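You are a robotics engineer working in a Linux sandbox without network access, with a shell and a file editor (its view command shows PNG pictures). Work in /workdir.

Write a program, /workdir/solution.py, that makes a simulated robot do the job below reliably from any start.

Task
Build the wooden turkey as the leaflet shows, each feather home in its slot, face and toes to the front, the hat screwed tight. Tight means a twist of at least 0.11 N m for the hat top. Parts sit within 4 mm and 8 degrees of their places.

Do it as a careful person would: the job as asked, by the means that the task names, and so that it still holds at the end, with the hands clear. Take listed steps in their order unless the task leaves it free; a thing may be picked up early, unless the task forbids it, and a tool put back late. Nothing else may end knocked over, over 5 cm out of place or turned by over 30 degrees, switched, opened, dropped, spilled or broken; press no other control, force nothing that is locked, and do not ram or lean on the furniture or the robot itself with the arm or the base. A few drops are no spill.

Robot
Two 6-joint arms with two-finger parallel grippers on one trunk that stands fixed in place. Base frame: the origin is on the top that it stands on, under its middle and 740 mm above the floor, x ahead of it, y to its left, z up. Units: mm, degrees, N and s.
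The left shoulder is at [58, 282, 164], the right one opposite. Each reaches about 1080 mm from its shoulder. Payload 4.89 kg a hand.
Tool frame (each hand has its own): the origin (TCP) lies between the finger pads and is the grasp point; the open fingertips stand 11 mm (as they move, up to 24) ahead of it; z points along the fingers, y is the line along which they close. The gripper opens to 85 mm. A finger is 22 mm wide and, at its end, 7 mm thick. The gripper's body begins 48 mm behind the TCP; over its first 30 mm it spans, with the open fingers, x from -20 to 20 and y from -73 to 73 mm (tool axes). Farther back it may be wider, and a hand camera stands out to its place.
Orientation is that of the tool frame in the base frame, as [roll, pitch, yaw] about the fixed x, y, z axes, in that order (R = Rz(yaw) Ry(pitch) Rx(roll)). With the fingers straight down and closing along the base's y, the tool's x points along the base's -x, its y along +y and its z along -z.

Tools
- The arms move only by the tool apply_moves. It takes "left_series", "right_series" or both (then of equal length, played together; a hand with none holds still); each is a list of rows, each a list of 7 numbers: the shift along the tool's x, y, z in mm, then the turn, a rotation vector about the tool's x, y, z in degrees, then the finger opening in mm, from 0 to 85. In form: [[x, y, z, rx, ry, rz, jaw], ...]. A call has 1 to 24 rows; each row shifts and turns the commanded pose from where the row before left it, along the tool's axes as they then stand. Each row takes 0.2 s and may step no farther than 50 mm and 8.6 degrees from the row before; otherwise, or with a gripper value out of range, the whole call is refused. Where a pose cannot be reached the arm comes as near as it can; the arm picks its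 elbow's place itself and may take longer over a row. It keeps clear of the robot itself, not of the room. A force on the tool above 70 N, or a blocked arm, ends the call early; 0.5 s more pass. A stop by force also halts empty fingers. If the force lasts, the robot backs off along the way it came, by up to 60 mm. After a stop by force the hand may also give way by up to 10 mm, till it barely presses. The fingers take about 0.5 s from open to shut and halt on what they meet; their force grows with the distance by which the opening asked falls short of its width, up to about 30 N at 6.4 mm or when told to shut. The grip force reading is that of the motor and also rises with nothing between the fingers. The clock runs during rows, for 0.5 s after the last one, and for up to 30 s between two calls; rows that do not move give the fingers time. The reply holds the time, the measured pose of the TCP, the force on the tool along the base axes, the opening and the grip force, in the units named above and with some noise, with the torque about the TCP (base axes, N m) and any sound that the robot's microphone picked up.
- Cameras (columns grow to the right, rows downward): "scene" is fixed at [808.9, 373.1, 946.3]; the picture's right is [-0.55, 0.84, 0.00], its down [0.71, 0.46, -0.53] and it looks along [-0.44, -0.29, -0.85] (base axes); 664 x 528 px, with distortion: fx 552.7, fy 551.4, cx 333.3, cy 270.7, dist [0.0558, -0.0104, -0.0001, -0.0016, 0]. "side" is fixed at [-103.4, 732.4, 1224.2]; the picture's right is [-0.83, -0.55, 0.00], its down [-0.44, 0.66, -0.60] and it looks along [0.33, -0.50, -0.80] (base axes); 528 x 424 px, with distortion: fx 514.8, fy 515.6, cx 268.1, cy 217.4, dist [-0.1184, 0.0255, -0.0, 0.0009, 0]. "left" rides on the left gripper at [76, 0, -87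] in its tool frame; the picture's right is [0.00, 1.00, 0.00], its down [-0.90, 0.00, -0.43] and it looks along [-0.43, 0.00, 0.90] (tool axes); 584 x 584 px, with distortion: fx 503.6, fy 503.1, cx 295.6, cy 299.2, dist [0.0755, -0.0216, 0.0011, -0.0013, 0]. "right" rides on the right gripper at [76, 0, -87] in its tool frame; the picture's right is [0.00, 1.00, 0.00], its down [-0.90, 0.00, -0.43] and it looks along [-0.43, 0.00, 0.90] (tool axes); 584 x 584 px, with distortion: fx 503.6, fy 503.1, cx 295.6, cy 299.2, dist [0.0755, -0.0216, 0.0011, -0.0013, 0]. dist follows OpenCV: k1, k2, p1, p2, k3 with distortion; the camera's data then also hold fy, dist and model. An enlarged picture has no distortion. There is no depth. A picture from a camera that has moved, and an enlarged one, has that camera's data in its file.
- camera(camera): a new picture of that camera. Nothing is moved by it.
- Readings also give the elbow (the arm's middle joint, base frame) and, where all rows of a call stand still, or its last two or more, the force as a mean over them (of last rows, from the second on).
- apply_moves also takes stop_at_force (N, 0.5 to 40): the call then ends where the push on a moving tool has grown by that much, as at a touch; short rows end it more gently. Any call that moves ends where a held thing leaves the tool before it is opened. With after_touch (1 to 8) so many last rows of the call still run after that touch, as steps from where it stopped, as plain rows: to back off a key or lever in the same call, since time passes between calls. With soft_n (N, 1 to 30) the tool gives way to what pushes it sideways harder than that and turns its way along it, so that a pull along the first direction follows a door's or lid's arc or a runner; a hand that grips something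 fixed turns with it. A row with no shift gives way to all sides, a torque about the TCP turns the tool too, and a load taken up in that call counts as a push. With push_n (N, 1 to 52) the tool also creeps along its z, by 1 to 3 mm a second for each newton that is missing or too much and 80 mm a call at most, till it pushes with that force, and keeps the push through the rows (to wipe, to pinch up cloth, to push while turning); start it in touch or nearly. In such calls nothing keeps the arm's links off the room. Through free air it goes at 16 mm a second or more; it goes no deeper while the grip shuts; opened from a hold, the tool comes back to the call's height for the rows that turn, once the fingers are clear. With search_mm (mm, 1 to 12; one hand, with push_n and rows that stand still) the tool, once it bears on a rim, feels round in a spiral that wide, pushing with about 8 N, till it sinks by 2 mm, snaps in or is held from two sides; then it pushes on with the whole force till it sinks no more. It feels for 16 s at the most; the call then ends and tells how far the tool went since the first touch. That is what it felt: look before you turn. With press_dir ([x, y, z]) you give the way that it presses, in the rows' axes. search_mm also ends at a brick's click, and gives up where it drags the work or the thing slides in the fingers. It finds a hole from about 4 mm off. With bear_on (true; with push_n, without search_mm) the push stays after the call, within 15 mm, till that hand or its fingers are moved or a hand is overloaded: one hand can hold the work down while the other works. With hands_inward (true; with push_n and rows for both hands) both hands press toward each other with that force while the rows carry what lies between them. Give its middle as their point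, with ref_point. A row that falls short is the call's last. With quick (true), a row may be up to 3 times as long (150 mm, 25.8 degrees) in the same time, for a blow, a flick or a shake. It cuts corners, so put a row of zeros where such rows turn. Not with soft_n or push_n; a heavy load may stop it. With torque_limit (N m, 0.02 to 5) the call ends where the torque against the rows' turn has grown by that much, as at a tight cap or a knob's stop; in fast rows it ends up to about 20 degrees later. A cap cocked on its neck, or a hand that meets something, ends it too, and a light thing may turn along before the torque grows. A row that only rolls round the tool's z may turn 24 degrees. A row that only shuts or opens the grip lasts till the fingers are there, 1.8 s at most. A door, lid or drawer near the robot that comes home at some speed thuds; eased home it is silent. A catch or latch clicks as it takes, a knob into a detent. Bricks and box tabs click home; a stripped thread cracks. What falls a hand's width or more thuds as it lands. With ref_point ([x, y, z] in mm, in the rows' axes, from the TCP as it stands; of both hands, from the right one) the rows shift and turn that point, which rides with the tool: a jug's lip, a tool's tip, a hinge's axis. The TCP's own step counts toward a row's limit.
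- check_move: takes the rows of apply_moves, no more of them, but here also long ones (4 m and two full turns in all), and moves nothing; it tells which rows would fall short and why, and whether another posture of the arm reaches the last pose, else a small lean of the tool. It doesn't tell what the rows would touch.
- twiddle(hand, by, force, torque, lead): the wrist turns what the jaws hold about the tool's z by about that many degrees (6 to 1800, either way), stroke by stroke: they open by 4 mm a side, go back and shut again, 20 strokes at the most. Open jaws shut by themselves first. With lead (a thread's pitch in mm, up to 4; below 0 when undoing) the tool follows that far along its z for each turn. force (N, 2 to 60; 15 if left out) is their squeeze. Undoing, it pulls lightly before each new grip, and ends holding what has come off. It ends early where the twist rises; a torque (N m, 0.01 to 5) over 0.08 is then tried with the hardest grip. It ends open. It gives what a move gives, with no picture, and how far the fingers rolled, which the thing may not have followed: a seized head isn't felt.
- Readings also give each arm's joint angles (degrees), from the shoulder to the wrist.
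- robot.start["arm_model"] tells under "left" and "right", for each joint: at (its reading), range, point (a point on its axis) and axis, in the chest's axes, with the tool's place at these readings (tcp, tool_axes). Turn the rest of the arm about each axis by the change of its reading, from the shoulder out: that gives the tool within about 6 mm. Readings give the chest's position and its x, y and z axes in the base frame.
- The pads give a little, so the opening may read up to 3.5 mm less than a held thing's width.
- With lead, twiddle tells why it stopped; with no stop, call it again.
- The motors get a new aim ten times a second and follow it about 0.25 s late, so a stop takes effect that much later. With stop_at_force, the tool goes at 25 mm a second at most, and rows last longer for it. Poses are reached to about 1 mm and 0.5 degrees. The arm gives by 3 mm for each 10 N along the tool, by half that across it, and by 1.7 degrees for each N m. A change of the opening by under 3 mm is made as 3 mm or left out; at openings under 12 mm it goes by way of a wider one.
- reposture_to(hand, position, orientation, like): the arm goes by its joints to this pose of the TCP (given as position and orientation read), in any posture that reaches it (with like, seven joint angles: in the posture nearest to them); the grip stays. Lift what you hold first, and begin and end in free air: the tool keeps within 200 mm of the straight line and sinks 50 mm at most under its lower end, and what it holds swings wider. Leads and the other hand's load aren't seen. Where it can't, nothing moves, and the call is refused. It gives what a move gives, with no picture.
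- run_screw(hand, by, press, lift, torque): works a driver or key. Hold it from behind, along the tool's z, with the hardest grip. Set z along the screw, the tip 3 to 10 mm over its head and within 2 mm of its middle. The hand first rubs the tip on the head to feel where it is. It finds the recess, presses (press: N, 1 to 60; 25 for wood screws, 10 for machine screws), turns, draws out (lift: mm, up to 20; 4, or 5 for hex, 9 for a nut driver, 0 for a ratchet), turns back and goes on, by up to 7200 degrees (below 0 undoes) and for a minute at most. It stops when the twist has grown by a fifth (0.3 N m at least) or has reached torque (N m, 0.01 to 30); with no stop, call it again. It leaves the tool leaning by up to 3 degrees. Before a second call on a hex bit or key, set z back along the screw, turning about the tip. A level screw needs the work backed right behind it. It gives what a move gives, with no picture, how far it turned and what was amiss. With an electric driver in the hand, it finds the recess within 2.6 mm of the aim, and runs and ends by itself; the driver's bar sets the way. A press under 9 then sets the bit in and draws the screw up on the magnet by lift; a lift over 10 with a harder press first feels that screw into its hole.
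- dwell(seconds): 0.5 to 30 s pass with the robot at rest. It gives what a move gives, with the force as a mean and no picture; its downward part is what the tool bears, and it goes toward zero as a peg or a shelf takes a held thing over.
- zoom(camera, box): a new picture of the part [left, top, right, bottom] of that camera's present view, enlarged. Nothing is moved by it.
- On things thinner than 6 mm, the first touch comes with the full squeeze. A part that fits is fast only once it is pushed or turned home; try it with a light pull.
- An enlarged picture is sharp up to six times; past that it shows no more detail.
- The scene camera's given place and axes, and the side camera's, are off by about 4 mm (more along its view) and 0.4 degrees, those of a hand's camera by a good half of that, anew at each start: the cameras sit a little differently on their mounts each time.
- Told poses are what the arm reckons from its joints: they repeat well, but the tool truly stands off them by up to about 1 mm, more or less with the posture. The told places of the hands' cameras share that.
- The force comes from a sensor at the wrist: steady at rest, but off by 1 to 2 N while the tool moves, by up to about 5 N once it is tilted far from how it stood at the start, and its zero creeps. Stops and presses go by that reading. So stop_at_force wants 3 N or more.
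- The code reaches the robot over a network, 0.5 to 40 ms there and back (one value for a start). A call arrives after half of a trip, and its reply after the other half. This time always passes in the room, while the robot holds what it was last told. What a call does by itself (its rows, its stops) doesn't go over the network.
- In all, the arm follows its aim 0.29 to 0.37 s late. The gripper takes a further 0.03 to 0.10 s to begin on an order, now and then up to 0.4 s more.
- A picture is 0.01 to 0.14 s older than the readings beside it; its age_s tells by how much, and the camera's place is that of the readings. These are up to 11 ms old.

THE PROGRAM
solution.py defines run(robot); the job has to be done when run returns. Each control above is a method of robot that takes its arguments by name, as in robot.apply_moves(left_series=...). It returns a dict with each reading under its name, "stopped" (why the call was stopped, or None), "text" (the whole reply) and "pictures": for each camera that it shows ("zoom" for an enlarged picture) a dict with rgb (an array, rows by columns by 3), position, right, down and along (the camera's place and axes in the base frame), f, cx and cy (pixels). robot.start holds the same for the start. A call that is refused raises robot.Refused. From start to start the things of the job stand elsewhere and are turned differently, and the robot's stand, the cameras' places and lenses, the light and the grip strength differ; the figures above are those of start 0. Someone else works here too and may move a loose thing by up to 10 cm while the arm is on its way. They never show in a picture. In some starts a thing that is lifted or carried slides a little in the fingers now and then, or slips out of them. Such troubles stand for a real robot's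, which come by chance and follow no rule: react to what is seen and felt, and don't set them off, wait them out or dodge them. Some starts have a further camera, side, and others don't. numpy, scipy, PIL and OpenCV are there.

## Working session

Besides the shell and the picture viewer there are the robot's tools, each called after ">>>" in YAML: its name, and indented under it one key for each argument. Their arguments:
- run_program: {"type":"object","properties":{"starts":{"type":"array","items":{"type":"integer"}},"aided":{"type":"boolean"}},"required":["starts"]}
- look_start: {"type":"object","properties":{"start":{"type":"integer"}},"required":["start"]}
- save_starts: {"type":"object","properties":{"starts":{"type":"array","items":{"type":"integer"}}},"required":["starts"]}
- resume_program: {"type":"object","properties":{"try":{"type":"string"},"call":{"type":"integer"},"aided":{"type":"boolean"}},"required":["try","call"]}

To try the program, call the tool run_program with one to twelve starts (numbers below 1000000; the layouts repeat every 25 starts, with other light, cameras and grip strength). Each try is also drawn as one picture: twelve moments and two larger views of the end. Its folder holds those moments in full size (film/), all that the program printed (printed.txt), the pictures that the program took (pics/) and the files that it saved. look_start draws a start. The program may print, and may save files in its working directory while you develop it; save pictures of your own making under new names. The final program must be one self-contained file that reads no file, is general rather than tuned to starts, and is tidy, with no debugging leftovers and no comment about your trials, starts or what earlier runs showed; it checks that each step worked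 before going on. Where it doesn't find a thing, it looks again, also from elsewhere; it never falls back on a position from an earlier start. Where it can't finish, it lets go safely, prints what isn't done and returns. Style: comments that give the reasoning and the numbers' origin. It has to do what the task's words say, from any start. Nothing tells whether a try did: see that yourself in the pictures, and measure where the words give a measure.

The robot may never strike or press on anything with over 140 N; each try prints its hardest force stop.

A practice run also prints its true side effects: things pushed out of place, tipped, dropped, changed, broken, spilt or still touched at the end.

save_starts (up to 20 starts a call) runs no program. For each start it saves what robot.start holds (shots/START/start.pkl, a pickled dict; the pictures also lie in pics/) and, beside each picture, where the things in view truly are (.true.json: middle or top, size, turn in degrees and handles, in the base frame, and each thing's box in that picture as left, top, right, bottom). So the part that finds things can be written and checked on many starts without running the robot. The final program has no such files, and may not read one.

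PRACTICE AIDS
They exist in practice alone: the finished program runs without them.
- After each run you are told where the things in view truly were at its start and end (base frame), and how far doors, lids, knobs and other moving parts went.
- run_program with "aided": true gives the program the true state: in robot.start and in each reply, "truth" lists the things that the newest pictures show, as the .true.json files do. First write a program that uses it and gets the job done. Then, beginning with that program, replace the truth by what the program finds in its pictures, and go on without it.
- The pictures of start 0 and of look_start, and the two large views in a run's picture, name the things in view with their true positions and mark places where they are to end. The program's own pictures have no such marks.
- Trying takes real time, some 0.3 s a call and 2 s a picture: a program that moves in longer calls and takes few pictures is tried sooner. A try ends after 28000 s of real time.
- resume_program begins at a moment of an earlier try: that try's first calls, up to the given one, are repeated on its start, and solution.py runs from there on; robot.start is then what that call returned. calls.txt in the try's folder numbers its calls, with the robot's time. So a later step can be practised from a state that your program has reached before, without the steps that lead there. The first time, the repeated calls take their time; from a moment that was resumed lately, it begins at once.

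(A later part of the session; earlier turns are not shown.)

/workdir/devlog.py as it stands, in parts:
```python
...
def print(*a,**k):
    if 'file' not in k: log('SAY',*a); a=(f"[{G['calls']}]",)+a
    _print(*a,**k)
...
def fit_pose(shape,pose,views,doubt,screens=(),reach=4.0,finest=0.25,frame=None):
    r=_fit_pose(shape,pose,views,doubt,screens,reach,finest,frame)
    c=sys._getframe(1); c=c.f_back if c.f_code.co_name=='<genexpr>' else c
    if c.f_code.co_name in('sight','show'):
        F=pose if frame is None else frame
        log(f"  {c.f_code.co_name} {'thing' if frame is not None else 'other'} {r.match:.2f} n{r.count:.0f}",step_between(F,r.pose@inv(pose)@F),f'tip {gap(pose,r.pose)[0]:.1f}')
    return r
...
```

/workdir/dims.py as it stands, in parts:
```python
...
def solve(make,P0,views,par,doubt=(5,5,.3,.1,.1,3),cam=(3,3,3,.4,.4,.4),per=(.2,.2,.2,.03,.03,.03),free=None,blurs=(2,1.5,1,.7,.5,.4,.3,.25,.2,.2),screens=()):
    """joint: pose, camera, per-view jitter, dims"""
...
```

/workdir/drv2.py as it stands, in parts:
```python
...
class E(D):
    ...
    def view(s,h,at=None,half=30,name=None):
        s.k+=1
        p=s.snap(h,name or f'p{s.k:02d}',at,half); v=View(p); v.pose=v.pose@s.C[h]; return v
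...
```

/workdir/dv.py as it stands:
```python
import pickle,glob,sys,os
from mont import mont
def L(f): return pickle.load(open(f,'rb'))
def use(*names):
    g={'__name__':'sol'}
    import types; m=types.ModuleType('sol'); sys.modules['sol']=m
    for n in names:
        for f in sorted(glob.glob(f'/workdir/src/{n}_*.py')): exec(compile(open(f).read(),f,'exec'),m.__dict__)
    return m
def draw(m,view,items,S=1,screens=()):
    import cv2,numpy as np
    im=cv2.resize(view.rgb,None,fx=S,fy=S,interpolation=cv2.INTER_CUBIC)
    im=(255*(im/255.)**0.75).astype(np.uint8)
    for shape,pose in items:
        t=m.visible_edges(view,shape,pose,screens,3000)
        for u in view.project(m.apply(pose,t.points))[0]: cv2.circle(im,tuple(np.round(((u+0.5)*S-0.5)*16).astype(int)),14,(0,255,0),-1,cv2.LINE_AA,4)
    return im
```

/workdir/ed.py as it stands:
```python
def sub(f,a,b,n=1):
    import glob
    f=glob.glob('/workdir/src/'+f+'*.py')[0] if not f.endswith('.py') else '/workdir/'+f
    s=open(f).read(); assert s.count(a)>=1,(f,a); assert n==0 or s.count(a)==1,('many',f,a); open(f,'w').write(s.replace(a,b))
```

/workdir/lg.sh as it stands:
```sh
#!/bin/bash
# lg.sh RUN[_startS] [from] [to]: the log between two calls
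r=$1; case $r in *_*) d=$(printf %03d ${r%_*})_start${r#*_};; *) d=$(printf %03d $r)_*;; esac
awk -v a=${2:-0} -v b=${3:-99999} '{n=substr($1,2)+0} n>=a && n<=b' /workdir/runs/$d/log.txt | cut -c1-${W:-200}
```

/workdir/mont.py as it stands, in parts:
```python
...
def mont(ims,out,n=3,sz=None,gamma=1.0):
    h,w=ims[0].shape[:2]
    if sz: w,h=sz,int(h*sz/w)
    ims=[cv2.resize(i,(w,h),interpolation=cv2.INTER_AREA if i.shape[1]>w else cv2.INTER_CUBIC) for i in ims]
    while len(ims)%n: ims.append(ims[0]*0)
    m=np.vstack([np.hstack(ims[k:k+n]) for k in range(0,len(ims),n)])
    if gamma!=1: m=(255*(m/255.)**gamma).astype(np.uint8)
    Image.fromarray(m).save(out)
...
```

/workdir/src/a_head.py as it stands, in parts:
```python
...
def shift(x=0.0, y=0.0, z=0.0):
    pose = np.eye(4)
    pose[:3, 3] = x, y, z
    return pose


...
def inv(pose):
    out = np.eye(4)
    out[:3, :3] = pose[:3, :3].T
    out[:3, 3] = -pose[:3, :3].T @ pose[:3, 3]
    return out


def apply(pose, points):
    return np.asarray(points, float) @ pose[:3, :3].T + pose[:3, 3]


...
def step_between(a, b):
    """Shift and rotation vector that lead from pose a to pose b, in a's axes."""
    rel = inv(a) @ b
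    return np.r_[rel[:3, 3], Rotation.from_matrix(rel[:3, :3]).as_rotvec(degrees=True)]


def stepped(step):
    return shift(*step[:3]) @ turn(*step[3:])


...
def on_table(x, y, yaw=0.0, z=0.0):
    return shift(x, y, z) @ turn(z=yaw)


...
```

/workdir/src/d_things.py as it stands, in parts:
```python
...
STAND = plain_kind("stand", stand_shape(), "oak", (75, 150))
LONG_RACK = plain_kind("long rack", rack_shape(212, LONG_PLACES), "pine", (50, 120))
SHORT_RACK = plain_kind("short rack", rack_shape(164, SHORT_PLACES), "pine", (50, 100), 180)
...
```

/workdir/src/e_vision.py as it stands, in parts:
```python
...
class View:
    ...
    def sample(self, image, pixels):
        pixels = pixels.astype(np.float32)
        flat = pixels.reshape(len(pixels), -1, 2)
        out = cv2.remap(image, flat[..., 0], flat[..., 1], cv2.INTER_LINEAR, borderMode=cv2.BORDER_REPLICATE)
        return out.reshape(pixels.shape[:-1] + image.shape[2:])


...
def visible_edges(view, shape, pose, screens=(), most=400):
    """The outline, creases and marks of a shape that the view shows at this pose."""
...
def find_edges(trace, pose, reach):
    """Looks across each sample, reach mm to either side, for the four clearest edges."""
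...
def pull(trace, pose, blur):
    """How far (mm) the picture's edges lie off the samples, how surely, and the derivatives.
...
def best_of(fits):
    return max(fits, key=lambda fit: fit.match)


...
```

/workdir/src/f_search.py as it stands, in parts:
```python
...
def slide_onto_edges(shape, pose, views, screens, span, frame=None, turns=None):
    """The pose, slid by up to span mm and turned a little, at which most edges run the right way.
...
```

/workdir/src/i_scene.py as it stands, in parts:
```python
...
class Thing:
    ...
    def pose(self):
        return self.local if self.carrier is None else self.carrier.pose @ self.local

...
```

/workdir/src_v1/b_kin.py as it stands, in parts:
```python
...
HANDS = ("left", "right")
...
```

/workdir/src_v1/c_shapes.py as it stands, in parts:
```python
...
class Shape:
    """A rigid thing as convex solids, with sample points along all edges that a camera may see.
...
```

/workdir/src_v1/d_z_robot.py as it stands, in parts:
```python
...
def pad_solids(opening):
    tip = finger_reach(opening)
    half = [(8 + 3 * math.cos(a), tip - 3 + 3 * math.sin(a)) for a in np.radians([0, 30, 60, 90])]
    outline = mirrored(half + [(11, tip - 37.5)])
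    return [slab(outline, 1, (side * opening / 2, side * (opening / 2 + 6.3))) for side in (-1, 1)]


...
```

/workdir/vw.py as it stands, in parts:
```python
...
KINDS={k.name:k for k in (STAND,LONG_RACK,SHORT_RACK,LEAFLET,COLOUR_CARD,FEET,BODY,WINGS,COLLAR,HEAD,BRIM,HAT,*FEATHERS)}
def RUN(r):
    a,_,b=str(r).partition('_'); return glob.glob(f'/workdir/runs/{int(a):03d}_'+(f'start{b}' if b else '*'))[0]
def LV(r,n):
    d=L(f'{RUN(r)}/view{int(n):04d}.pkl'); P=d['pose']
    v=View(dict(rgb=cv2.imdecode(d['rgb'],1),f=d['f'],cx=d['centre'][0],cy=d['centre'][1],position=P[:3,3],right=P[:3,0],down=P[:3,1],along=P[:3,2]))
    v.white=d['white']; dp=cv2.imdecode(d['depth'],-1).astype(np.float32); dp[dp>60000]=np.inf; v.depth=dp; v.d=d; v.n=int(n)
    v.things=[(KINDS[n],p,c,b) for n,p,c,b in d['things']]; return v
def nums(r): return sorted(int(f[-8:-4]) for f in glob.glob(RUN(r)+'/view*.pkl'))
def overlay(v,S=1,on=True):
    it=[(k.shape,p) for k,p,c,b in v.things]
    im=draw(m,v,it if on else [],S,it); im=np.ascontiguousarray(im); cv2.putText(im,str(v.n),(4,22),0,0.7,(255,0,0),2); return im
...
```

>>> run_program:
  starts: [0]

```text
start 0: the program ran to its end; ended at 63 s after 49 calls; force stops 0; side effects: none; picture: runs/024_start0/film.png
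truly, at the start (base frame, mm): turkey stand middle [245.0, 82.0, 81.0], turned -91.0 degrees; red feather middle [308.0, 331.0, 75.0], turned -107.0 degrees; orange feather middle [356.0, 492.0, 75.0], turned -107.0 degrees; yellow feather middle [393.0, 393.0, 75.0], turned -107.0 degrees; green feather middle [324.0, 385.0, 75.0], turned -107.0 degrees; yellow feather middle [377.0, 340.0, 75.0], turned -107.0 degrees; orange feather middle [340.0, 439.0, 75.0], turned -107.0 degrees; red feather middle [410.0, 447.0, 75.0], turned -107.0 degrees; purple feather middle [377.0, -163.0, 51.0], turned -62.0 degrees; cream feather middle [309.0, -172.0, 51.0], turned -62.0 degrees; blue feather middle [354.0, -121.0, 51.0], turned -62.0 degrees; blue feather middle [286.0, -130.0, 51.0], turned -62.0 degrees; cream feather middle [399.0, -206.0, 51.0], turned -62.0 degrees; purple feather middle [331.0, -214.0, 51.0], turned -62.0 degrees; orange feet middle [152.0, 276.0, 5.0], turned -6.0 degrees; turkey body middle [36.0, -280.0, 28.0], turned -138.0 degrees
truly, at the end (base frame, mm): turkey stand middle [245.0, 82.0, 81.0], turned -91.0 degrees; red feather middle [308.0, 331.0, 75.0], turned -107.0 degrees; orange feather middle [356.0, 492.0, 75.0], turned -107.0 degrees; yellow feather middle [393.0, 393.0, 75.0], turned -107.0 degrees; green feather middle [324.0, 385.0, 75.0], turned -107.0 degrees; yellow feather middle [377.0, 340.0, 75.0], turned -107.0 degrees; orange feather middle [340.0, 439.0, 75.0], turned -107.0 degrees; red feather middle [410.0, 447.0, 75.0], turned -107.0 degrees; purple feather middle [377.0, -163.0, 51.0], turned -62.0 degrees; cream feather middle [309.0, -172.0, 51.0], turned -62.0 degrees; blue feather middle [354.0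, -121.0, 51.0], turned -62.0 degrees; blue feather middle [286.0, -130.0, 51.0], turned -62.0 degrees; cream feather middle [399.0, -206.0, 51.0], turned -62.0 degrees; purple feather middle [331.0, -214.0, 51.0], turned -62.0 degrees; orange feet middle [152.0, 276.0, 5.0], turned -6.0 degrees; turkey body middle [36.0, -280.0, 28.0], turned -138.0 degrees
long [ 0.  -0.1  0.2  0.  -0.1  0. ] zero [ 0.  -0.2  0.3  0.   0.   0. ] 0.3 [ 0.  -0.2  0.   0.   0.   0. ] 2 [-0.2 -0.2  0.   0.   0.   0. ]
long [-0.2 -0.2  0.1  0.   0.   0. ] zero [-0.1 -0.2  0.   0.  -0.1  0. ] 0.3 [-0.1 -0.2 -0.3  0.   0.   0. ] 2 [ 0.  -0.2 -0.3  0.  -0.1  0. ]
long [ 0.3  0.1 -0.2  0.  -0.1  0. ] zero [0.2 0.1 0.  0.  0.  0. ] 0.3 [ 0.2  0.1 -0.3  0.   0.   0. ] 2 [ 0.1 -0.3  0.2  0.   0.   0. ]
long [0.3 0.5 0.4 0.  0.  0. ] zero [ 0.3  0.4  0.3  0.  -0.1  0. ] 0.3 [0.3 0.4 0.  0.  0.  0. ] 2 [-0.3 -0.2  0.2  0.   0.   0. ]
long [ 0.   0.4 -0.1  0.  -0.1  0. ] zero [-0.1  0.5  0.   0.   0.   0. ] 0.3 [-0.1  0.5 -0.4  0.   0.   0. ] 2 [ 0.   0.2 -0.5  0.  -0.1  0. ]
long [-0.3  0.2  0.2  0.   0.   0. ] zero [-0.3  0.2  0.   0.   0.   0. ] 0.3 [-0.3  0.2 -0.2  0.   0.   0. ] 2 [-0.4  0.1 -0.3  0.   0.   0. ]
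long [ 0.   0.   0.1  0.  -0.1  0. ] 5 [ 0.2 -0.2  0.1  0.   0.   0. ] 10x1 [-0.1 -0.3 -0.5  0.   0.   0. ] feel 5x5 [ 0.  -0.3  0.   0.   0.   0. ]
long [ 0.2  0.3 -0.2  0.   0.   0. ] 5 [-0.1  0.7  0.3  0.   0.   0. ] 10x1 [-0.2  0.6  0.3  0.   0.   0. ] feel 5x5 [0.  0.2 0.5 0.  0.  0. ]
long [-0.3  0.2  0.2  0.   0.   0. ] 5 [-0.1  0.1  0.3  0.   0.   0. ] 10x1 [-0.1  0.  -0.1  0.   0.   0. ] feel 5x5 [-0.1  0.1  0.   0.   0.   0. ]
long [-0.3 -0.1  0.   0.  -0.1  0. ] 5 [-0.2  0.   0.5  0.   0.   0. ] 10x1 [-0.4 -0.1 -0.1  0.   0.   0. ] feel 5x5 [-0.1 -0.1 -0.1  0.  -0.1  0. ]
long [0.4 0.  0.1 0.  0.  0. ] 5 [ 0.2 -0.3  0.   0.   0.   0. ] 10x1 [ 0.4 -0.1 -0.2  0.  -0.1  0. ] feel 5x5 [ 0.3 -0.2 -0.1  0.  -0.1  0. ]
long [ 0.2 -0.3 -0.3  0.   0.   0. ] 5 [ 0.1  0.  -0.3  0.  -0.1  0. ] 10x1 [ 0.4 -0.1 -0.3  0.  -0.1  0. ] feel 5x5 [ 0.3 -0.2 -0.4  0.  -0.1  0. ]
stopped in row 1 (left hand): the force on the tool changed by as much as was asked; the commanded pose now lies on the row's line, as far along as the tool got
stop [ 0.3 -0.1 35.1  0.   0.   0. ]
```

```bash
cd /workdir && ./lg.sh 22_6 326 392 | grep -v 'sight other' ; echo; ./lg.sh 22_2 408 | grep -v -e 'sight other' -e 'no way yet' -e 'follow stand True' -e 'search stand'
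```

```text
[327 409s]   follow feet True 0.79 n250 s0.66 [0.2 0.6 0. ]
[329 411s]   follow feet True 0.83 n257 s0.70 [ 0.1  0.1 -0.1]
[330 412s]   feel short 0.4 F [ 0.3  0.6 -2.2]
[331 414s]   jaw 0 -> 56.8 twist before 0.06
[332 416s]   ! apply_moves stopped in row 7 (right hand): the held thing left the tool
[332 416s] SAY Trying again: the right arm did not get through: stopped in row 7 (right hand): the held thing left the tool; the commanded pose is now the measured one.
[333 417s] LOOK FOR feet
[336 419s]  search feet 0.00  views 2
[336 419s]   follow feet False 0.01 n470 s0.00 [0. 0. 0.]
[336 419s]  search feet 0.00  views 2
[357 447s]  search feet 0.69 (201,105,-1;-98) views 10
[357 447s]   looked: missing False (201,105,0;-98)
[357 447s] PICK feet right (201,105,0;-98) for feet grip cost 0.0 w 56.5 open 76 cpu 43
[359 455s]   follow feet True 0.84 n282 s0.72 [ 1.  -0.2  0. ]
[361 456s]   follow feet True 0.85 n288 s0.72 [ 0.3 -0.  -0.2]
[362 458s]   feel short 0.5 F [ 0.4  0.2 -0.4]
[363 460s]   jaw 0 -> 56.4 twist before 0.02
[367 468s]   follow stand True 0.75 n305 s0.53 [ 0.3 -0.4  0. ]
[368 468s]   sight thing 0.56 n488 [ 0.6  0.1  0.   0.   0.  -0.4] tip 0.7
[370 470s]   follow stand True 0.76 n255 s0.53 [-0.3  0.  -0.1]
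[371 470s]   sight thing 0.60 n490 [-0.   0.   0.   0.   0.1 -0. ] tip 0.0
[373 475s]   feel short 0.4 F [ 0.  -0.1 -0.7]
[373 475s]   sink feet to 79: 78.5
[374 476s]   jaw 62 -> 62.0 twist before 0.02
[376 478s]   follow stand True 0.77 n296 s0.55 [-0.1 -0.   0. ]
[377 478s]   in seat feet 0.73 n489 [-0.3  0.1  0.3 -0.6  0.5  0. ]
[377 478s] PICK body left (35,-200,0;38) for body grip cost 0.0 w 58 open 78 cpu 45
[380 490s]   follow body True 0.81 n146 s0.66 [ 0.9 -1.  15.7]
[380 490s] SAY Trying again: the body has been moved.
[381 491s] PICK body left (37,-200,0;54) for body grip cost 0.0 w 58 open 78 cpu 46
[383 493s]   follow body True 0.81 n145 s0.66 [0.1 0.  0.1]
[385 495s]   follow body True 0.87 n153 s0.71 [-0.  -0.2  0.6]
[386 497s]   feel short 0.8 F [-0.4  0.9  0.6]
[387 499s]   jaw 0 -> 57.6 twist before 0.01
[390 504s]   follow stand True 0.63 n291 s0.49 [ 0.3 -0.9  0.1]
[391 504s]   sight thing 0.78 n241 [-0.3  0.   0.   0.  -0.   5.1] tip 0.4

[409 558s]   follow collar True 0.57 n132 s0.46 [ 0.1 -0.3  1.5]
[410 559s]   feel short 1.1 F [-0.3  0.2  0. ]
[411 561s]   jaw 0 -> 31.9 twist before 0.02
[415 566s]   sight thing 0.36 n203 [-0.5  0.  -0.   0.   0.   0.1] tip 0.5
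[418 568s]   sight thing 0.35 n204 [ 0.3 -0.3 -0.  -0.   0.   0.1] tip 0.4
[418 568s] SAY Trying again: the collar has shifted in the fingers.
[422 577s]   show other 0.49 n142 [ 0.3 -0.  -0.2 -0.  -0.  -0. ] tip 0.3
[422 577s]   SHOWN [ 2.3  0.  -0.3  0.  -0.1 -0. ]
[425 579s]   sight thing 0.38 n201 [-2.  -0.  -0.  -0.   0.  -0.3] tip 2.0
[428 582s]   sight thing 0.40 n202 [ 0.4 -0.1 -0.   0.   0.  -0. ] tip 0.4
[430 588s]   feel short 0.9 F [0.1 0.1 0.3]
[430 588s]   sink collar to 0: -1.8
[431 590s]   jaw 38 -> 36.8 twist before 0.02
[434 592s]   in seat collar 0.69 n217 [-0.9  1.8  5.6  0.1  0.5  0.3]
[434 592s] PICK collar right (377,-132,100;101) for collar grip cost 0.0 w 32 open 52 cpu 70
[439 601s]   feel short 0.6 F [-0.2  0.2  0.1]
[440 603s]   jaw 0 -> 31.9 twist before 0.02
[444 606s]   sight thing 0.69 n199 [ 4.  -0.3  0.   0.   0.  -0.5] tip 4.0
[444 606s] SAY Trying again: the collar has shifted in the fingers.
[448 611s]   show other 0.46 n143 [ 0.4 -0.  -0.4  0.  -0.  -0. ] tip 0.5
[448 611s]   SHOWN [ 2.6  0.   5.5  0.   0.2 -0. ]
[451 614s]   sight thing 0.34 n219 [-1.8  0.1 -0.  -0.   0.  -2.5] tip 1.8
[454 616s]   sight thing 0.34 n216 [-0.1 -0.1 -0.  -0.   0.   0.1] tip 0.1
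[456 622s]   feel short 45.1 F [-0.2  0.   0.3]
[457 623s]   feel short 44.2 F [ 0.   0.1 -0.1]
[457 623s]   sink collar to 0: 42.2
[457 623s] SAY Trying again: the collar did not go in.
[461 628s]   show other 0.47 n142 [ 0.5 -0.  -0.  -0.   0.  -0. ] tip 0.5
[461 628s]   SHOWN [ 2.   0.  -1.6  0.   0.5 -0. ]
[464 631s]   sight thing 0.37 n211 [-2.   0.  -0.  -0.   0.  -2.3] tip 2.0
[467 633s]   sight thing 0.35 n210 [ 0.3  0.2 -0.  -0.   0.  -2.2] tip 0.3
[469 638s]   feel short 45.4 F [-0.2 -0.1 -0.4]
[470 640s]   feel short 37.6 F [ 0.4  1.8 -3.6]
[470 640s]   sink collar to 0: 35.6
[471 641s]   jaw 38 -> 37.7 twist before -0.03
[474 643s]   in seat collar 0.71 n219 [-1.9  0.6  5.5  0.   0.2 -0.1]
[474 643s] PICK collar right (376,-132,100;101) for collar grip cost 0.0 w 32 open 52 cpu 76
[479 648s]   feel short 0.7 F [-0.2  0.1  0.5]
[480 650s]   jaw 0 -> 31.9 twist before 0.02
[484 652s]   sight thing 0.72 n201 [ 2.8 -0.3  0.   0.   0.  -0.2] tip 2.8
[487 654s]   sight thing 0.73 n199 [-0.3  0.   0.   0.   0.   0.3] tip 0.3
[489 658s]   feel short 45.3 F [ 0.5 -0.6  0.1]
[490 659s]   feel short 44.5 F [ 0.4 -0.2  0. ]
[490 659s]   sink collar to 0: 42.5
[490 659s] SAY Trying again: the collar did not go in.
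[494 665s]   show other 0.49 n142 [ 0.4 -0.  -0.4 -0.   0.1 -0.1] tip 0.5
[494 665s]   SHOWN [-2.6  0.   5.7  0.   6.6  0. ]
[497 668s]   sight thing 0.28 n217 [-3.1  0.3 -0.   0.  -0.  -1.1] tip 3.1
[500 670s]   sight thing 0.36 n217 [-0.2  0.2 -0.  -0.  -0.  -0.1] tip 0.2
[502 674s]   feel short 51.9 F [ 0.2 -0.8 -0.3]
[502 674s]   sink collar to 4: 55.7
[502 674s] SAY Trying again: the collar did not go in.
[506 680s]   show other 0.46 n142 [ 0.3 -0.  -0.5 -0.  -0.  -0. ] tip 0.6
[506 680s]   SHOWN [ 3.4  0.  -0.2  0.  -1.  -0. ]
[509 682s]   sight thing 0.33 n217 [-1.8 -0.3 -0.  -0.   0.   1. ] tip 1.8
[512 685s]   sight thing 0.38 n216 [ 0.4 -0.1 -0.  -0.   0.   0.5] tip 0.4
[514 692s]   feel short 1.2 F [ 0.  -0.1  0.2]
[514 692s]   sink collar to 0: -0.6
[515 693s]   jaw 38 -> 37.7 twist before 0.03
[518 695s]   in seat collar 0.70 n220 [-1.5 -0.6  5.3 -0.1 -0.1 -0.6]
[518 695s] PICK collar left (377,-133,99;11) for collar grip cost 0.3 w 32 open 52 cpu 85
[524 709s]   feel short 0.9 F [ 0.   0.  -0.3]
[525 710s]   jaw 0 -> 31.9 twist before -0.01
[529 713s]   sight thing 0.09 n206 [-0.9 -0.4 -0.  -0.  -0.  -0.8] tip 1.0
[529 713s] SAY Trying again: the collar has shifted in the fingers.
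[533 721s]   show other 0.32 n142 [-1.1 -0.  -1.9 -0.  -0.1  0. ] tip 2.1
[533 721s]   SHOWN [ 1.2 -0.   5.   0.   0.9 -0. ]
[537 727s]   sight thing 0.48 n219 [-0.1  0.1 -0.   0.  -0.  -0.1] tip 0.1
[540 730s]   sight thing 0.54 n219 [-0.1  0.2 -0.   0.  -0.  -0.1] tip 0.2
[542 734s]   feel short 27.2 F [ 0.7 -1.2 -0.9]
[543 736s]   feel short 2.8 F [ 1.1 -0.8  1.2]
[543 736s]   sink collar to 0: 0.8
[544 738s]   jaw 38 -> 37.7 twist before -0.01
[547 740s]   in seat collar 0.69 n236 [-0.6  0.1  1.7  0.3 -0.2 -1.2]
[547 740s] PICK head left (191,-256,0;-29) for head grip cost 0.0 w 42 open 62 cpu 91
[550 751s]   follow head True 0.65 n168 s0.51 [-3.  -2.   0.9]
[552 753s]   follow head True 0.69 n167 s0.44 [-0.1  0.   0.3]
[553 755s]   feel short 1.0 F [ 0.8 -0.3  0.6]
[554 757s]   jaw 0 -> 40.9 twist before -0.01
[558 761s]   sight thing 0.61 n258 [ 0.7  0.  -0.  -0.   0.   0.7] tip 0.7
[561 762s]   sight thing 0.64 n256 [ 0.4  0.   0.  -0.  -0.  -0.5] tip 0.3
[563 768s]   feel short 3.6 F [-0.6  0.3  1.7]
[564 768s]   feel short 3.4 F [-1.7  1.4  7.7]
[564 768s]   sink head to 0: 1.4
[565 770s]   jaw 47 -> 45.5 twist before -0.02
[568 772s]   in seat head 0.50 n330 [ 0.3 -0.5  0.6 -0.  -0.2 -0.1]
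[568 772s] PICK brim left (458,340,0;-5) for brim grip cost 0.0 w 52 open 72 cpu 92
[570 777s]   follow brim True 0.81 n93 s0.65 [-0.2 -1.2  0. ]
[572 779s]   follow brim True 0.83 n98 s0.67 [-0.4  0.1  0. ]
[573 780s]   feel short 1.4 F [-0.2  0.6  0.4]
[574 782s]   jaw 0 -> 51.3 twist before 0.01
[578 788s]   sight thing 0.72 n153 [ 0.1  0.2 -0.  -0.  -0.  -0.6] tip 0.2
[581 790s]   sight thing 0.73 n152 [ 0.2 -0.2 -0.   0.  -0.  -0.9] tip 0.3
[583 793s]   feel short 3.1 F [0.2 0.1 0.6]
[584 794s]   feel short 2.8 F [-0.4  1.2  6.2]
[584 794s]   sink brim to 0: 0.8
[585 795s]   jaw 57 -> 57.1 twist before -0.03
[588 797s]   in seat brim 0.67 n184 [ 0.5 -0.3 -0.4 -0.1  0.1 -0. ]
[588 797s] PICK hat right (462,-464,0;26) for hat grip cost 0.0 w 32 open 52 cpu 94
[591 808s]   follow hat True 0.64 n108 s0.49 [-1.5  2.4  0. ]
[593 810s]   follow hat True 0.57 n116 s0.46 [ 0.4 -0.4  0. ]
[594 812s]   feel short 0.6 F [0.2 0.1 0.1]
[595 813s]   jaw 0 -> 31.6 twist before 0.02
[596 816s]   ! apply_moves heard: thud | stopped in row 7 (right hand): the held thing left the tool
[596 816s] SAY Trying again: the right arm did not get through: stopped in row 7 (right hand): the held thing left the tool; the commanded pose is now the measured one.
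[597 816s] LOOK FOR hat
[600 819s]  search hat 0.36 (441,-539,16;-119 up0.00) views 2
[600 819s]   follow hat True 0.38 n176 s0.33 [-18.2  -0.   -0. ]
[600 819s]   looked: missing False (440,-539,16;-120 up0.00)
[602 853s] SAY Not done: hat.
```

```bash
cd /workdir && python3 - <<'E'
from vw import *
ims=[overlay(LV('22_6',n),1,False) for n in (335,)]+[overlay(LV('22_2',n),1,o) for n,o in ((434,True),(418,True),(600,False))]+[overlay(LV('22_4',n),1,False) for n in nums('22_4') if 258<n<264][:2]
mont(ims,'v/a.png',3,500,1.0)
E
./lg.sh 22_4 255 296 | grep -v 'sight other' | head -40
```

```text
[256 392s]   feel short 19.4 F [-0.3 -0.4  0.5]
[256 392s]   sink None to 0: 17.7
[256 392s] SAY Trying again: the long orange feather did not go in.
[258 396s]   ! apply_moves heard: thud | stopped in row 12 (right hand): the held thing left the tool
[258 396s] SAY Trying again: the right arm did not get through: stopped in row 12 (right hand): the held thing left the tool; the commanded pose is now the measured one.
[258 396s] LOOK FOR long orange feather
[261 399s]  search long orange feather 0.19 (346,-174,4;-161 up0.00) views 2
[261 399s]   follow long orange feather False 0.02 n265 s0.00 [0. 0. 0.]
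[261 399s]  search long orange feather 0.34 (276,-320,4;68 up0.00) views 2
[261 399s]   looked: missing False (276,-320,4;68 up0.00)
[261 399s] PICK long yellow feather left (314,77,8;-104) for long yellow feather in slot 3 grip cost 0.0 w 8 open 28 cpu 54
[263 404s]   follow long rack True 0.72 n274 s0.59 [ 4.2  2.  -0.1]
[263 404s]   in seat long yellow feather 0.63 n74 [ 0.   0.3 -0.3  0.2 -0.3  0.2]
[265 406s]   follow long rack True 0.75 n244 s0.60 [-0.3  0.  -0. ]
[266 408s]   feel short 0.9 F [ 0.8 -0.3  0.6]
[267 409s]   jaw 0 -> 8.1 twist before -0.00
[268 411s]   way right None 1.2s
[268 411s]   way right None 1.1s
[268 411s]   way right None 1.2s
[271 422s]   follow stand True 0.67 n323 s0.54 [-6.4 -2.  -0.2]
[272 422s]   sight thing 0.58 n152 [-0.7  0.1  0.   0.5 -0.1 -0.1] tip 1.3
[274 424s]   follow stand True 0.71 n323 s0.58 [-0.1  0.2 -0.1]
[275 424s]   sight thing 0.65 n148 [-0.9  0.  -0.  -0.2 -0.1  0.2] tip 1.1
[277 426s]   feel short 32.1 F [-0.1 -0.4  1.1]
[277 426s]   sink long yellow feather in slot 3 to 0: 30.1
[277 426s] SAY Trying again: the long yellow feather did not go in.
[281 433s]   show other 0.19 n132 [ 1.2 -0.  -0.1  0.   0.1  0. ] tip 1.2
[281 433s]   SHOWN [ 2.  -0.   5.5 -0.  -2.8  0. ]
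[283 436s]   follow long rack True 0.85 n196 s0.68 [ 0.3 -0.4  0. ]
[284 436s]   sight thing 0.61 n140 [-0.4 -0.1  0.  -0.   0.1 -0. ] tip 0.2
[286 438s]   follow long rack True 0.83 n182 s0.65 [ 0.1  0.4 -0.1]
[287 438s]   sight thing 0.59 n141 [ 0.  -0.2  0.   0.   0.2 -0.1] tip 0.5
[289 441s]   feel short 4.5 F [ 0.8 -0.5  1.2]
[290 442s]   feel short 4.6 F [ 0.3 -0.4  1. ]
[290 442s]   sink None to 0: 2.6
[291 443s]   jaw 14 -> 14.0 twist before 0.00
[293 445s]   follow long rack True 0.82 n182 s0.65 [ 0.1 -0.2 -0.1]
[294 445s]   in seat long yellow feather 0.36 n146 [ 0.1 -0.4  3.6  0.1  1.1 -0.8]
[296 452s] SAY Not done: long orange feather in slot 6, long yellow feather in slot 3, long yellow feather in slot 5, long green feather in slot 4, short purple feather in slot 1, short purple feather
```

View /workdir/v/a.png

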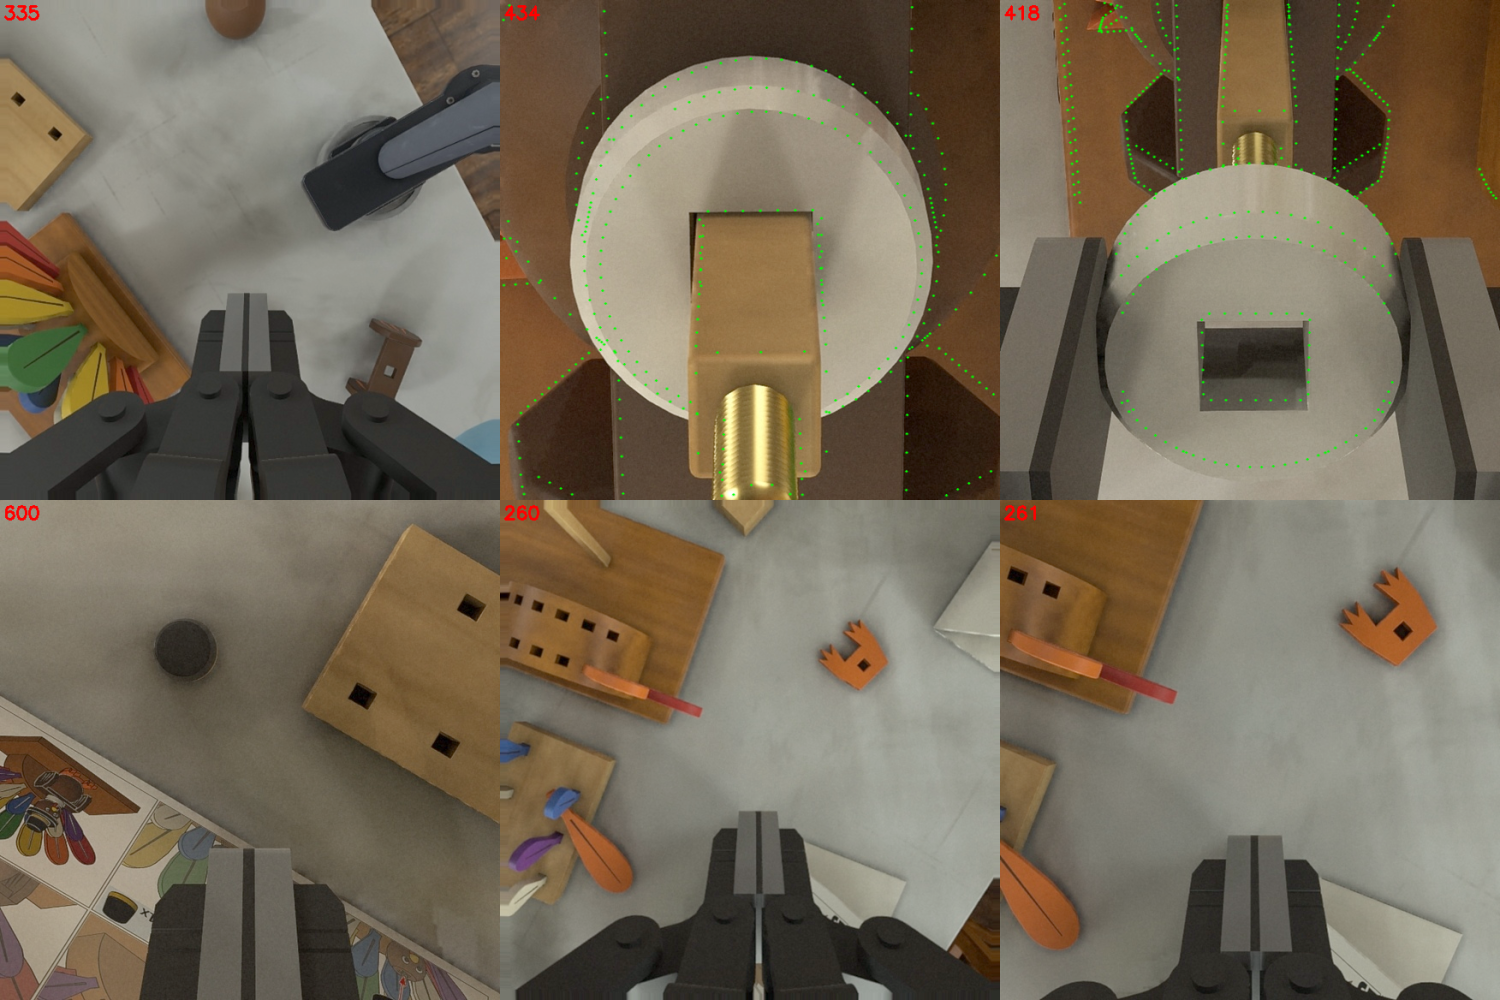

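```bash
cd /workdir && python3 - <<'E'
from vw import *
for r,n,land in (('22_6',332,(201,105)),('22_2',596,(440,-539)),('22_4',258,(342,-332))):
    s=L(f'{RUN(r)}/state{n:04d}.pkl')
    for h,a in s['arms'].items():
        if a['load'] is not None:
            T=a['aim']; loc=s['things'][a['load']][1]; k=KINDS[s['things'][a['load']][0]]
            mid=apply(T@loc,k.shape.middle); d=np.r_[land,0]-mid
            print(r,h,k.name,'tool',T[:3,3],'x',T[:3,0],'z',T[:3,2],'mid',mid,'moved',d,'in tool',d*[1,1,0]@T[:3,:3])
E
sed -n '330,336p' runs/022_start6/calls.txt; sed -n '594,599p' runs/022_start2/calls.txt; sed -n '256,260p' runs/022_start4/calls.txt
```

```text
22_6 right feet tool [148.6  35.9 120.4] x [-0.35 -0.61  0.71] z [-0.36 -0.61 -0.71] mid [142.18  27.49 104.18] moved [  58.82   77.51 -104.18] in tool [-68.14 -11.82 -68.44]
22_2 right hat tool [ 458.6 -463.2  128.1] x [-0.83  0.55 -0.  ] z [ 0. -0. -1.] mid [ 458.64 -463.23  114.47] moved [ -18.64  -75.77 -114.47] in tool [-26.41 -73.43   0.09]
22_4 right long orange feather tool [ 436.3 -111.3  470.9] x [-1.    0.01 -0.01] z [ 0.01  0.01 -1.  ] mid [ 449.64 -107.45  386.24] moved [-107.64 -224.55 -386.24] in tool [ 106.46 -225.1    -2.11]
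330 412.1 s apply_moves
331 413.8 s apply_moves
332 415.8 s apply_moves
333 416.9 s apply_moves
334 419.0 s apply_moves
335 419.0 s camera
336 419.1 s zoom
594 811.7 s apply_moves
595 813.4 s apply_moves
596 815.5 s apply_moves
597 816.5 s apply_moves
598 819.3 s apply_moves
599 819.3 s camera
256 391.5 s apply_moves
257 392.9 s apply_moves
258 395.8 s apply_moves
259 399.2 s apply_moves
260 399.2 s camera
```

```bash
cd /workdir && cat > t25.py <<'E'
from vw import *
import copy,time
PADS=Shape(pad_solids(85),pitch=1.0)
def raw(r,n):
    v=LV(r,n); v.pose=v.pose@inv(v.d['state']['arms'][v.d['hand']]['lens']); return v
def cal(views):
    bare=[]
    for v in views:
        b=copy.copy(v); b.pose=inv(v.d['tool'])@v.pose; b.depth=np.full_like(v.depth,np.inf); bare.append(b)
    mount=bare[0].pose
    starts=[slide_onto_edges(PADS,shift(*d*mount[:3,2]),bare,(),6,mount,[0]) for d in (-9,-6,-3,0,3,6,9)]
    fits=[fit_pose(PADS,s,bare,[3,3,3,.03,.03,.3],reach=2,finest=.15,frame=mount) for s in starts]
    f=best_of(fits)
    return inv(mount)@inv(f.pose)@mount,fits
def bundle(r,hand,lens):
    # lens + per-object pose from views of that hand before anything moves much
    vs=[raw(r,n) for n in nums(r)[2:45]]; vs=[v for v in vs if v.d['hand']==hand and not v.d['zoom']]
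    st=L(sorted(glob.glob(RUN(r)+'/state*.pkl'))[1]); objs=[(KINDS[n],p) for n,p,c,b,ms in st['things'][:3]]
    poses=[p for k,p in objs]; told=[v.pose for v in vs]
    for blur in (3,2,1.5,1,1,.7,.5,.5,.4,.4):
        H=np.diag([1/9]*3+[1/.3**2]*3+[1e-3]*9); g=np.zeros(15)
        for v,T in zip(vs,told):
            v.pose=T@lens; scr=[(k.shape,p) for k,p,c,b in v.things if k not in (STAND,LONG_RACK,SHORT_RACK)]
            for i,(k,_) in enumerate(objs):
                t=visible_edges(v,k.shape,poses[i],scr)
                if len(t.points)<20: continue
                find_edges(t,poses[i],3*blur); miss,sure,sl=pull(t,poses[i],blur)
                w=t.weight*sure*sure/(sure+.15)/np.maximum(blur,.8/t.scale)**2
                ins=inv(v.pose)@poses[i]; C=np.kron(np.eye(2),ins[:3,:3]); C[:3,3:]=np.radians(np.cross(ins[:3,3],ins[:3,:3].T).T)
                J=np.zeros((len(miss),15)); J[:,:6]=-sl@np.linalg.inv(C); J[:,6+3*i:9+3*i]=sl[:,[0,1,5]]
                H+=J.T@(w[:,None]*J); g+=J.T@(w*miss)
        x=np.linalg.solve(H,g); lens=lens@stepped(x[:6])
        for i in range(3): poses[i]=poses[i]@on_table(*x[6+3*i:9+3*i])
    return lens,len(vs),poses
for r in sys.argv[1:]:
    for hand in HANDS:
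        vs=[raw(r,n) for n in nums(r)[2:12]]; vs=[v for v in vs if v.d['hand']==hand]
        t=time.time(); lens,fits=cal(vs); t=time.time()-t
        old=L(sorted(glob.glob(RUN(r)+'/state*.pkl'))[2])['arms'][hand]['lens']
        b,n,poses=bundle(r,hand,lens); I=np.eye(4)
        print(r,hand,'old',step_between(I,old)[:3],'new',step_between(I,lens)[[0,1,2,5]],np.array([f.match for f in fits]),f'{t:.1f}s\n     bundle',step_between(I,b),n,'at pads',apply(b,[0,35,110])-apply(lens,[0,35,110]),'stand',poses[0][:2,3])
E
python3 t25.py 21 22_2 22_4 22_5 22_6
```

```text
21 left old [-0.35  2.67  1.9 ] new [-0.35  2.93  2.27  0.22] [0.37 0.44 0.46 0.45 0.33 0.3  0.29] 0.5s
     bundle [ 0.37  2.65  0.49 -0.04 -0.25  0.31] 24 at pads [ 0.19 -0.2  -1.81] stand [245.66  80.43]
21 right old [ 0.94 -1.94  2.12] new [ 0.93 -2.14  2.56  0.04] [0.46 0.57 0.56 0.55 0.4  0.39 0.36] 0.4s
     bundle [ 2.61  0.6   0.74  0.33  0.04 -0.06] 5 at pads [ 1.79  2.1  -1.62] stand [244.34  83.88]
22_2 left old [ 1.16  2.09 -3.83] new [ 0.96  1.94 -2.96 -0.02] [0.39 0.41 0.39 0.44 0.43 0.41 0.26] 0.5s
     bundle [ 0.02  1.76 -5.02 -0.07 -0.03 -0.09] 5 at pads [-0.96 -0.04 -2.1 ] stand [368.4  -88.47]
22_2 right old [-0.52  0.52  0.4 ] new [-0.56 -0.64  4.18 -0.03] [0.52 0.57 0.57 0.4  0.37 0.35 0.25] 0.5s
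     bundle [-1.15 -0.59  3.35  0.1   0.21 -0.1 ] 26 at pads [-0.17 -0.15 -0.77] stand [368.12 -88.16]
22_4 left old [ 1.98 -0.83  0.64] new [ 2.18 -0.56  1.52  0.11] [0.44 0.57 0.57 0.57 0.39 0.38 0.37] 0.5s
     bundle [ 1.52 -0.12 -0.35  0.29  0.   -0.19] 12 at pads [-0.48 -0.1  -1.7 ] stand [ 225.1 -119. ]
22_4 right old [-0.12  0.24 -2.83] new [-2.32 -3.88  0.46 -0.11] [0.33 0.52 0.6  0.6  0.4  0.4  0.39] 0.5s
     bundle [-2.12 -3.46 -0.38  0.19 -0.18 -0.08] 18 at pads [-0.13  0.07 -0.73] stand [ 225.72 -118.87]
22_5 left old [-0.47  1.29 -3.47] new [ 1.43  3.41  2.07 -0.  ] [0.36 0.44 0.43 0.41 0.27 0.28 0.27] 0.4s
     bundle [ 3.21  3.25  1.05 -0.25 -0.14  0.09] 11 at pads [ 1.42  0.33 -1.17] stand [169.91  62.34]
22_5 right old [-0.97 -1.01  3.41] new [-0.88 -0.81  3.41  0.33] [0.51 0.58 0.58 0.4  0.44 0.39 0.33] 0.5s
     bundle [-1.33 -0.99  3.37 -0.1   0.08  0.31] 17 at pads [-0.31 -0.01 -0.1 ] stand [168.31  61.98]
22_6 left old [ 0.99  1.46 -0.63] new [ 1.08  1.68 -0.41  0.01] [0.45 0.47 0.5  0.52 0.41 0.42 0.39] 0.4s
     bundle [ 0.58  1.05 -1.8  -0.1   0.13 -0.08] 8 at pads [-0.23 -0.44 -1.45] stand [367.42  -0.35]
22_6 right old [0.83 0.94 0.38] new [ 0.73  1.1   0.85 -0.12] [0.47 0.52 0.55 0.55 0.4  0.41 0.36] 0.5s
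     bundle [ 0.54  1.    0.89 -0.02  0.08 -0.16] 22 at pads [-0.02 -0.06  0.03] stand [366.96  -0.58]
```

```bash
cd /workdir && python3 - <<'E'
from ed import sub
sub('e_','''        self.log = cv2.GaussianBlur(np.log(self.rgb + np.float32(16)), (0, 0), 0.7)
''','''        self.smooth = cv2.GaussianBlur(self.rgb + np.float32(16), (0, 0), 0.7)
        self.log = np.log(self.smooth)
''')
sub('e_','''    profile = sum(view.sample(view.log, line + k * sideways) for k in (-1.5, 0, 1.5)) / 3
    slope = np.linalg.norm(profile[:, 2:] - profile[:, :-2], axis=2)
    before, here, after = slope[:, :-2], slope[:, 1:-1], slope[:, 2:]
    peaks = np.where((here >= before) & (here > after), here, 0)
''','''    profile = sum(view.sample(view.smooth, line + k * sideways) for k in (-1.5, 0, 1.5)) / 3
    # Edges are placed by the plain slope: in the logarithm they would lie toward their dark side.
    slope = np.linalg.norm(profile[:, 2:] - profile[:, :-2], axis=2)
    before, here, after = slope[:, :-2], slope[:, 1:-1], slope[:, 2:]
    contrast = np.linalg.norm(np.log(profile[:, 3:-1] / profile[:, 1:-3]), axis=2)
    peaks = np.where((here >= before) & (here > after), contrast, 0)
''')
E
python3 t25.py 21 22_2 22_4 22_5 22_6 | sed 's/old.*new/new/'
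```

```text
21 left new [-0.36  2.93  2.21  0.21] [0.38 0.44 0.47 0.46 0.33 0.3  0.29] 0.4s
     bundle [ 0.42  2.54  0.65 -0.06 -0.26  0.32] 24 at pads [ 0.23 -0.29 -1.59] stand [245.69  80.35]
21 right new [ 0.92 -2.15  2.42  0.05] [0.46 0.58 0.57 0.56 0.4  0.39 0.37] 0.5s
     bundle [ 0.66 -0.79  1.09  0.2   0.19  0.  ] 5 at pads [ 0.11  0.97 -1.21] stand [244.43  83.3 ]
22_2 left new [ 0.94  1.93 -3.03 -0.02] [0.39 0.41 0.39 0.45 0.44 0.42 0.26] 0.5s
     bundle [ 1.28  2.2  -4.66 -0.01 -0.13 -0.12] 5 at pads [ 0.13  0.29 -1.64] stand [368.41 -88.24]
22_2 right new [-0.57 -0.66  4.13 -0.04] [0.53 0.58 0.58 0.4  0.38 0.35 0.25] 0.5s
     bundle [-1.19 -0.66  3.44  0.09  0.21 -0.1 ] 26 at pads [-0.2  -0.18 -0.63] stand [368.15 -88.13]
22_4 left new [ 2.16 -0.55  1.42  0.1 ] [0.45 0.57 0.58 0.58 0.4  0.38 0.37] 0.5s
     bundle [ 1.14 -0.31  0.06  0.27  0.08 -0.17] 12 at pads [-0.72 -0.26 -1.2 ] stand [ 225.26 -118.99]
22_4 right new [-2.32 -3.92  0.41 -0.12] [0.33 0.53 0.6  0.6  0.4  0.39 0.39] 0.5s
     bundle [-2.1  -3.65 -0.29  0.18 -0.19 -0.08] 18 at pads [-0.12 -0.06 -0.59] stand [ 225.58 -118.88]
22_5 left new [ 1.41  3.41  1.96 -0.02] [0.36 0.44 0.44 0.42 0.26 0.29 0.27] 0.5s
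     bundle [ 3.41  3.16  1.11 -0.27 -0.16  0.08] 11 at pads [ 1.62  0.27 -1.02] stand [170.08  62.37]
22_5 right new [-0.88 -0.81  3.38  0.34] [0.51 0.58 0.58 0.4  0.44 0.38 0.31] 0.5s
     bundle [-1.23 -1.01  3.52 -0.1   0.06  0.31] 17 at pads [-0.23 -0.02  0.09] stand [168.34  61.91]
22_6 left new [ 1.05  1.7  -0.49 -0.01] [0.46 0.47 0.5  0.53 0.41 0.42 0.39] 0.5s
     bundle [ 0.53  0.9  -1.8  -0.13  0.12 -0.08] 8 at pads [-0.27 -0.56 -1.39] stand [367.43  -0.39]
22_6 right new [ 0.72  1.09  0.79 -0.13] [0.47 0.52 0.55 0.55 0.4  0.41 0.36] 0.5s
     bundle [ 0.54  0.96  0.97 -0.03  0.08 -0.15] 22 at pads [-0.02 -0.08  0.16] stand [366.95  -0.6 ]
```

```bash
cd /workdir && cat > t26.py <<'E'
import sys; A=sys.argv; sys.argv=A[:1]
from t25 import *
r,hand=A[1:3]
vs=[raw(r,n) for n in nums(r)[2:12]]; vs=[v for v in vs if v.d['hand']==hand]
lens,fits=cal(vs); print([(round(f.match,2),f.pose[:3,3].round(1).tolist()) for f in fits])
v=vs[0]; v.rgb=np.mean([x.rgb for x in vs],0).astype(np.uint8); v.pose=inv(v.d['tool'])@v.pose; v.depth[:]=np.inf
ims=[draw(m,v,it,3)[1050:] for it in ([],[(PADS,best_of(fits).pose)],[(PADS,fits[1].pose)])]
from PIL import Image; Image.fromarray(np.vstack([np.hstack([i[:,:600],i[:,-600:]]) for i in ims[:2]])).save('v/a.png')
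E
python3 t26.py 22_2 left
```

```text
[(np.float64(0.39), [0.5, -0.9, -6.3]), (np.float64(0.41), [0.5, -1.0, -3.9]), (np.float64(0.39), [0.5, -1.0, -1.1]), (np.float64(0.45), [0.4, -1.0, 3.6]), (np.float64(0.44), [0.5, -1.0, 4.2]), (np.float64(0.42), [0.5, -1.0, 4.6]), (np.float64(0.26), [-3.5, -3.3, 8.4])]
```

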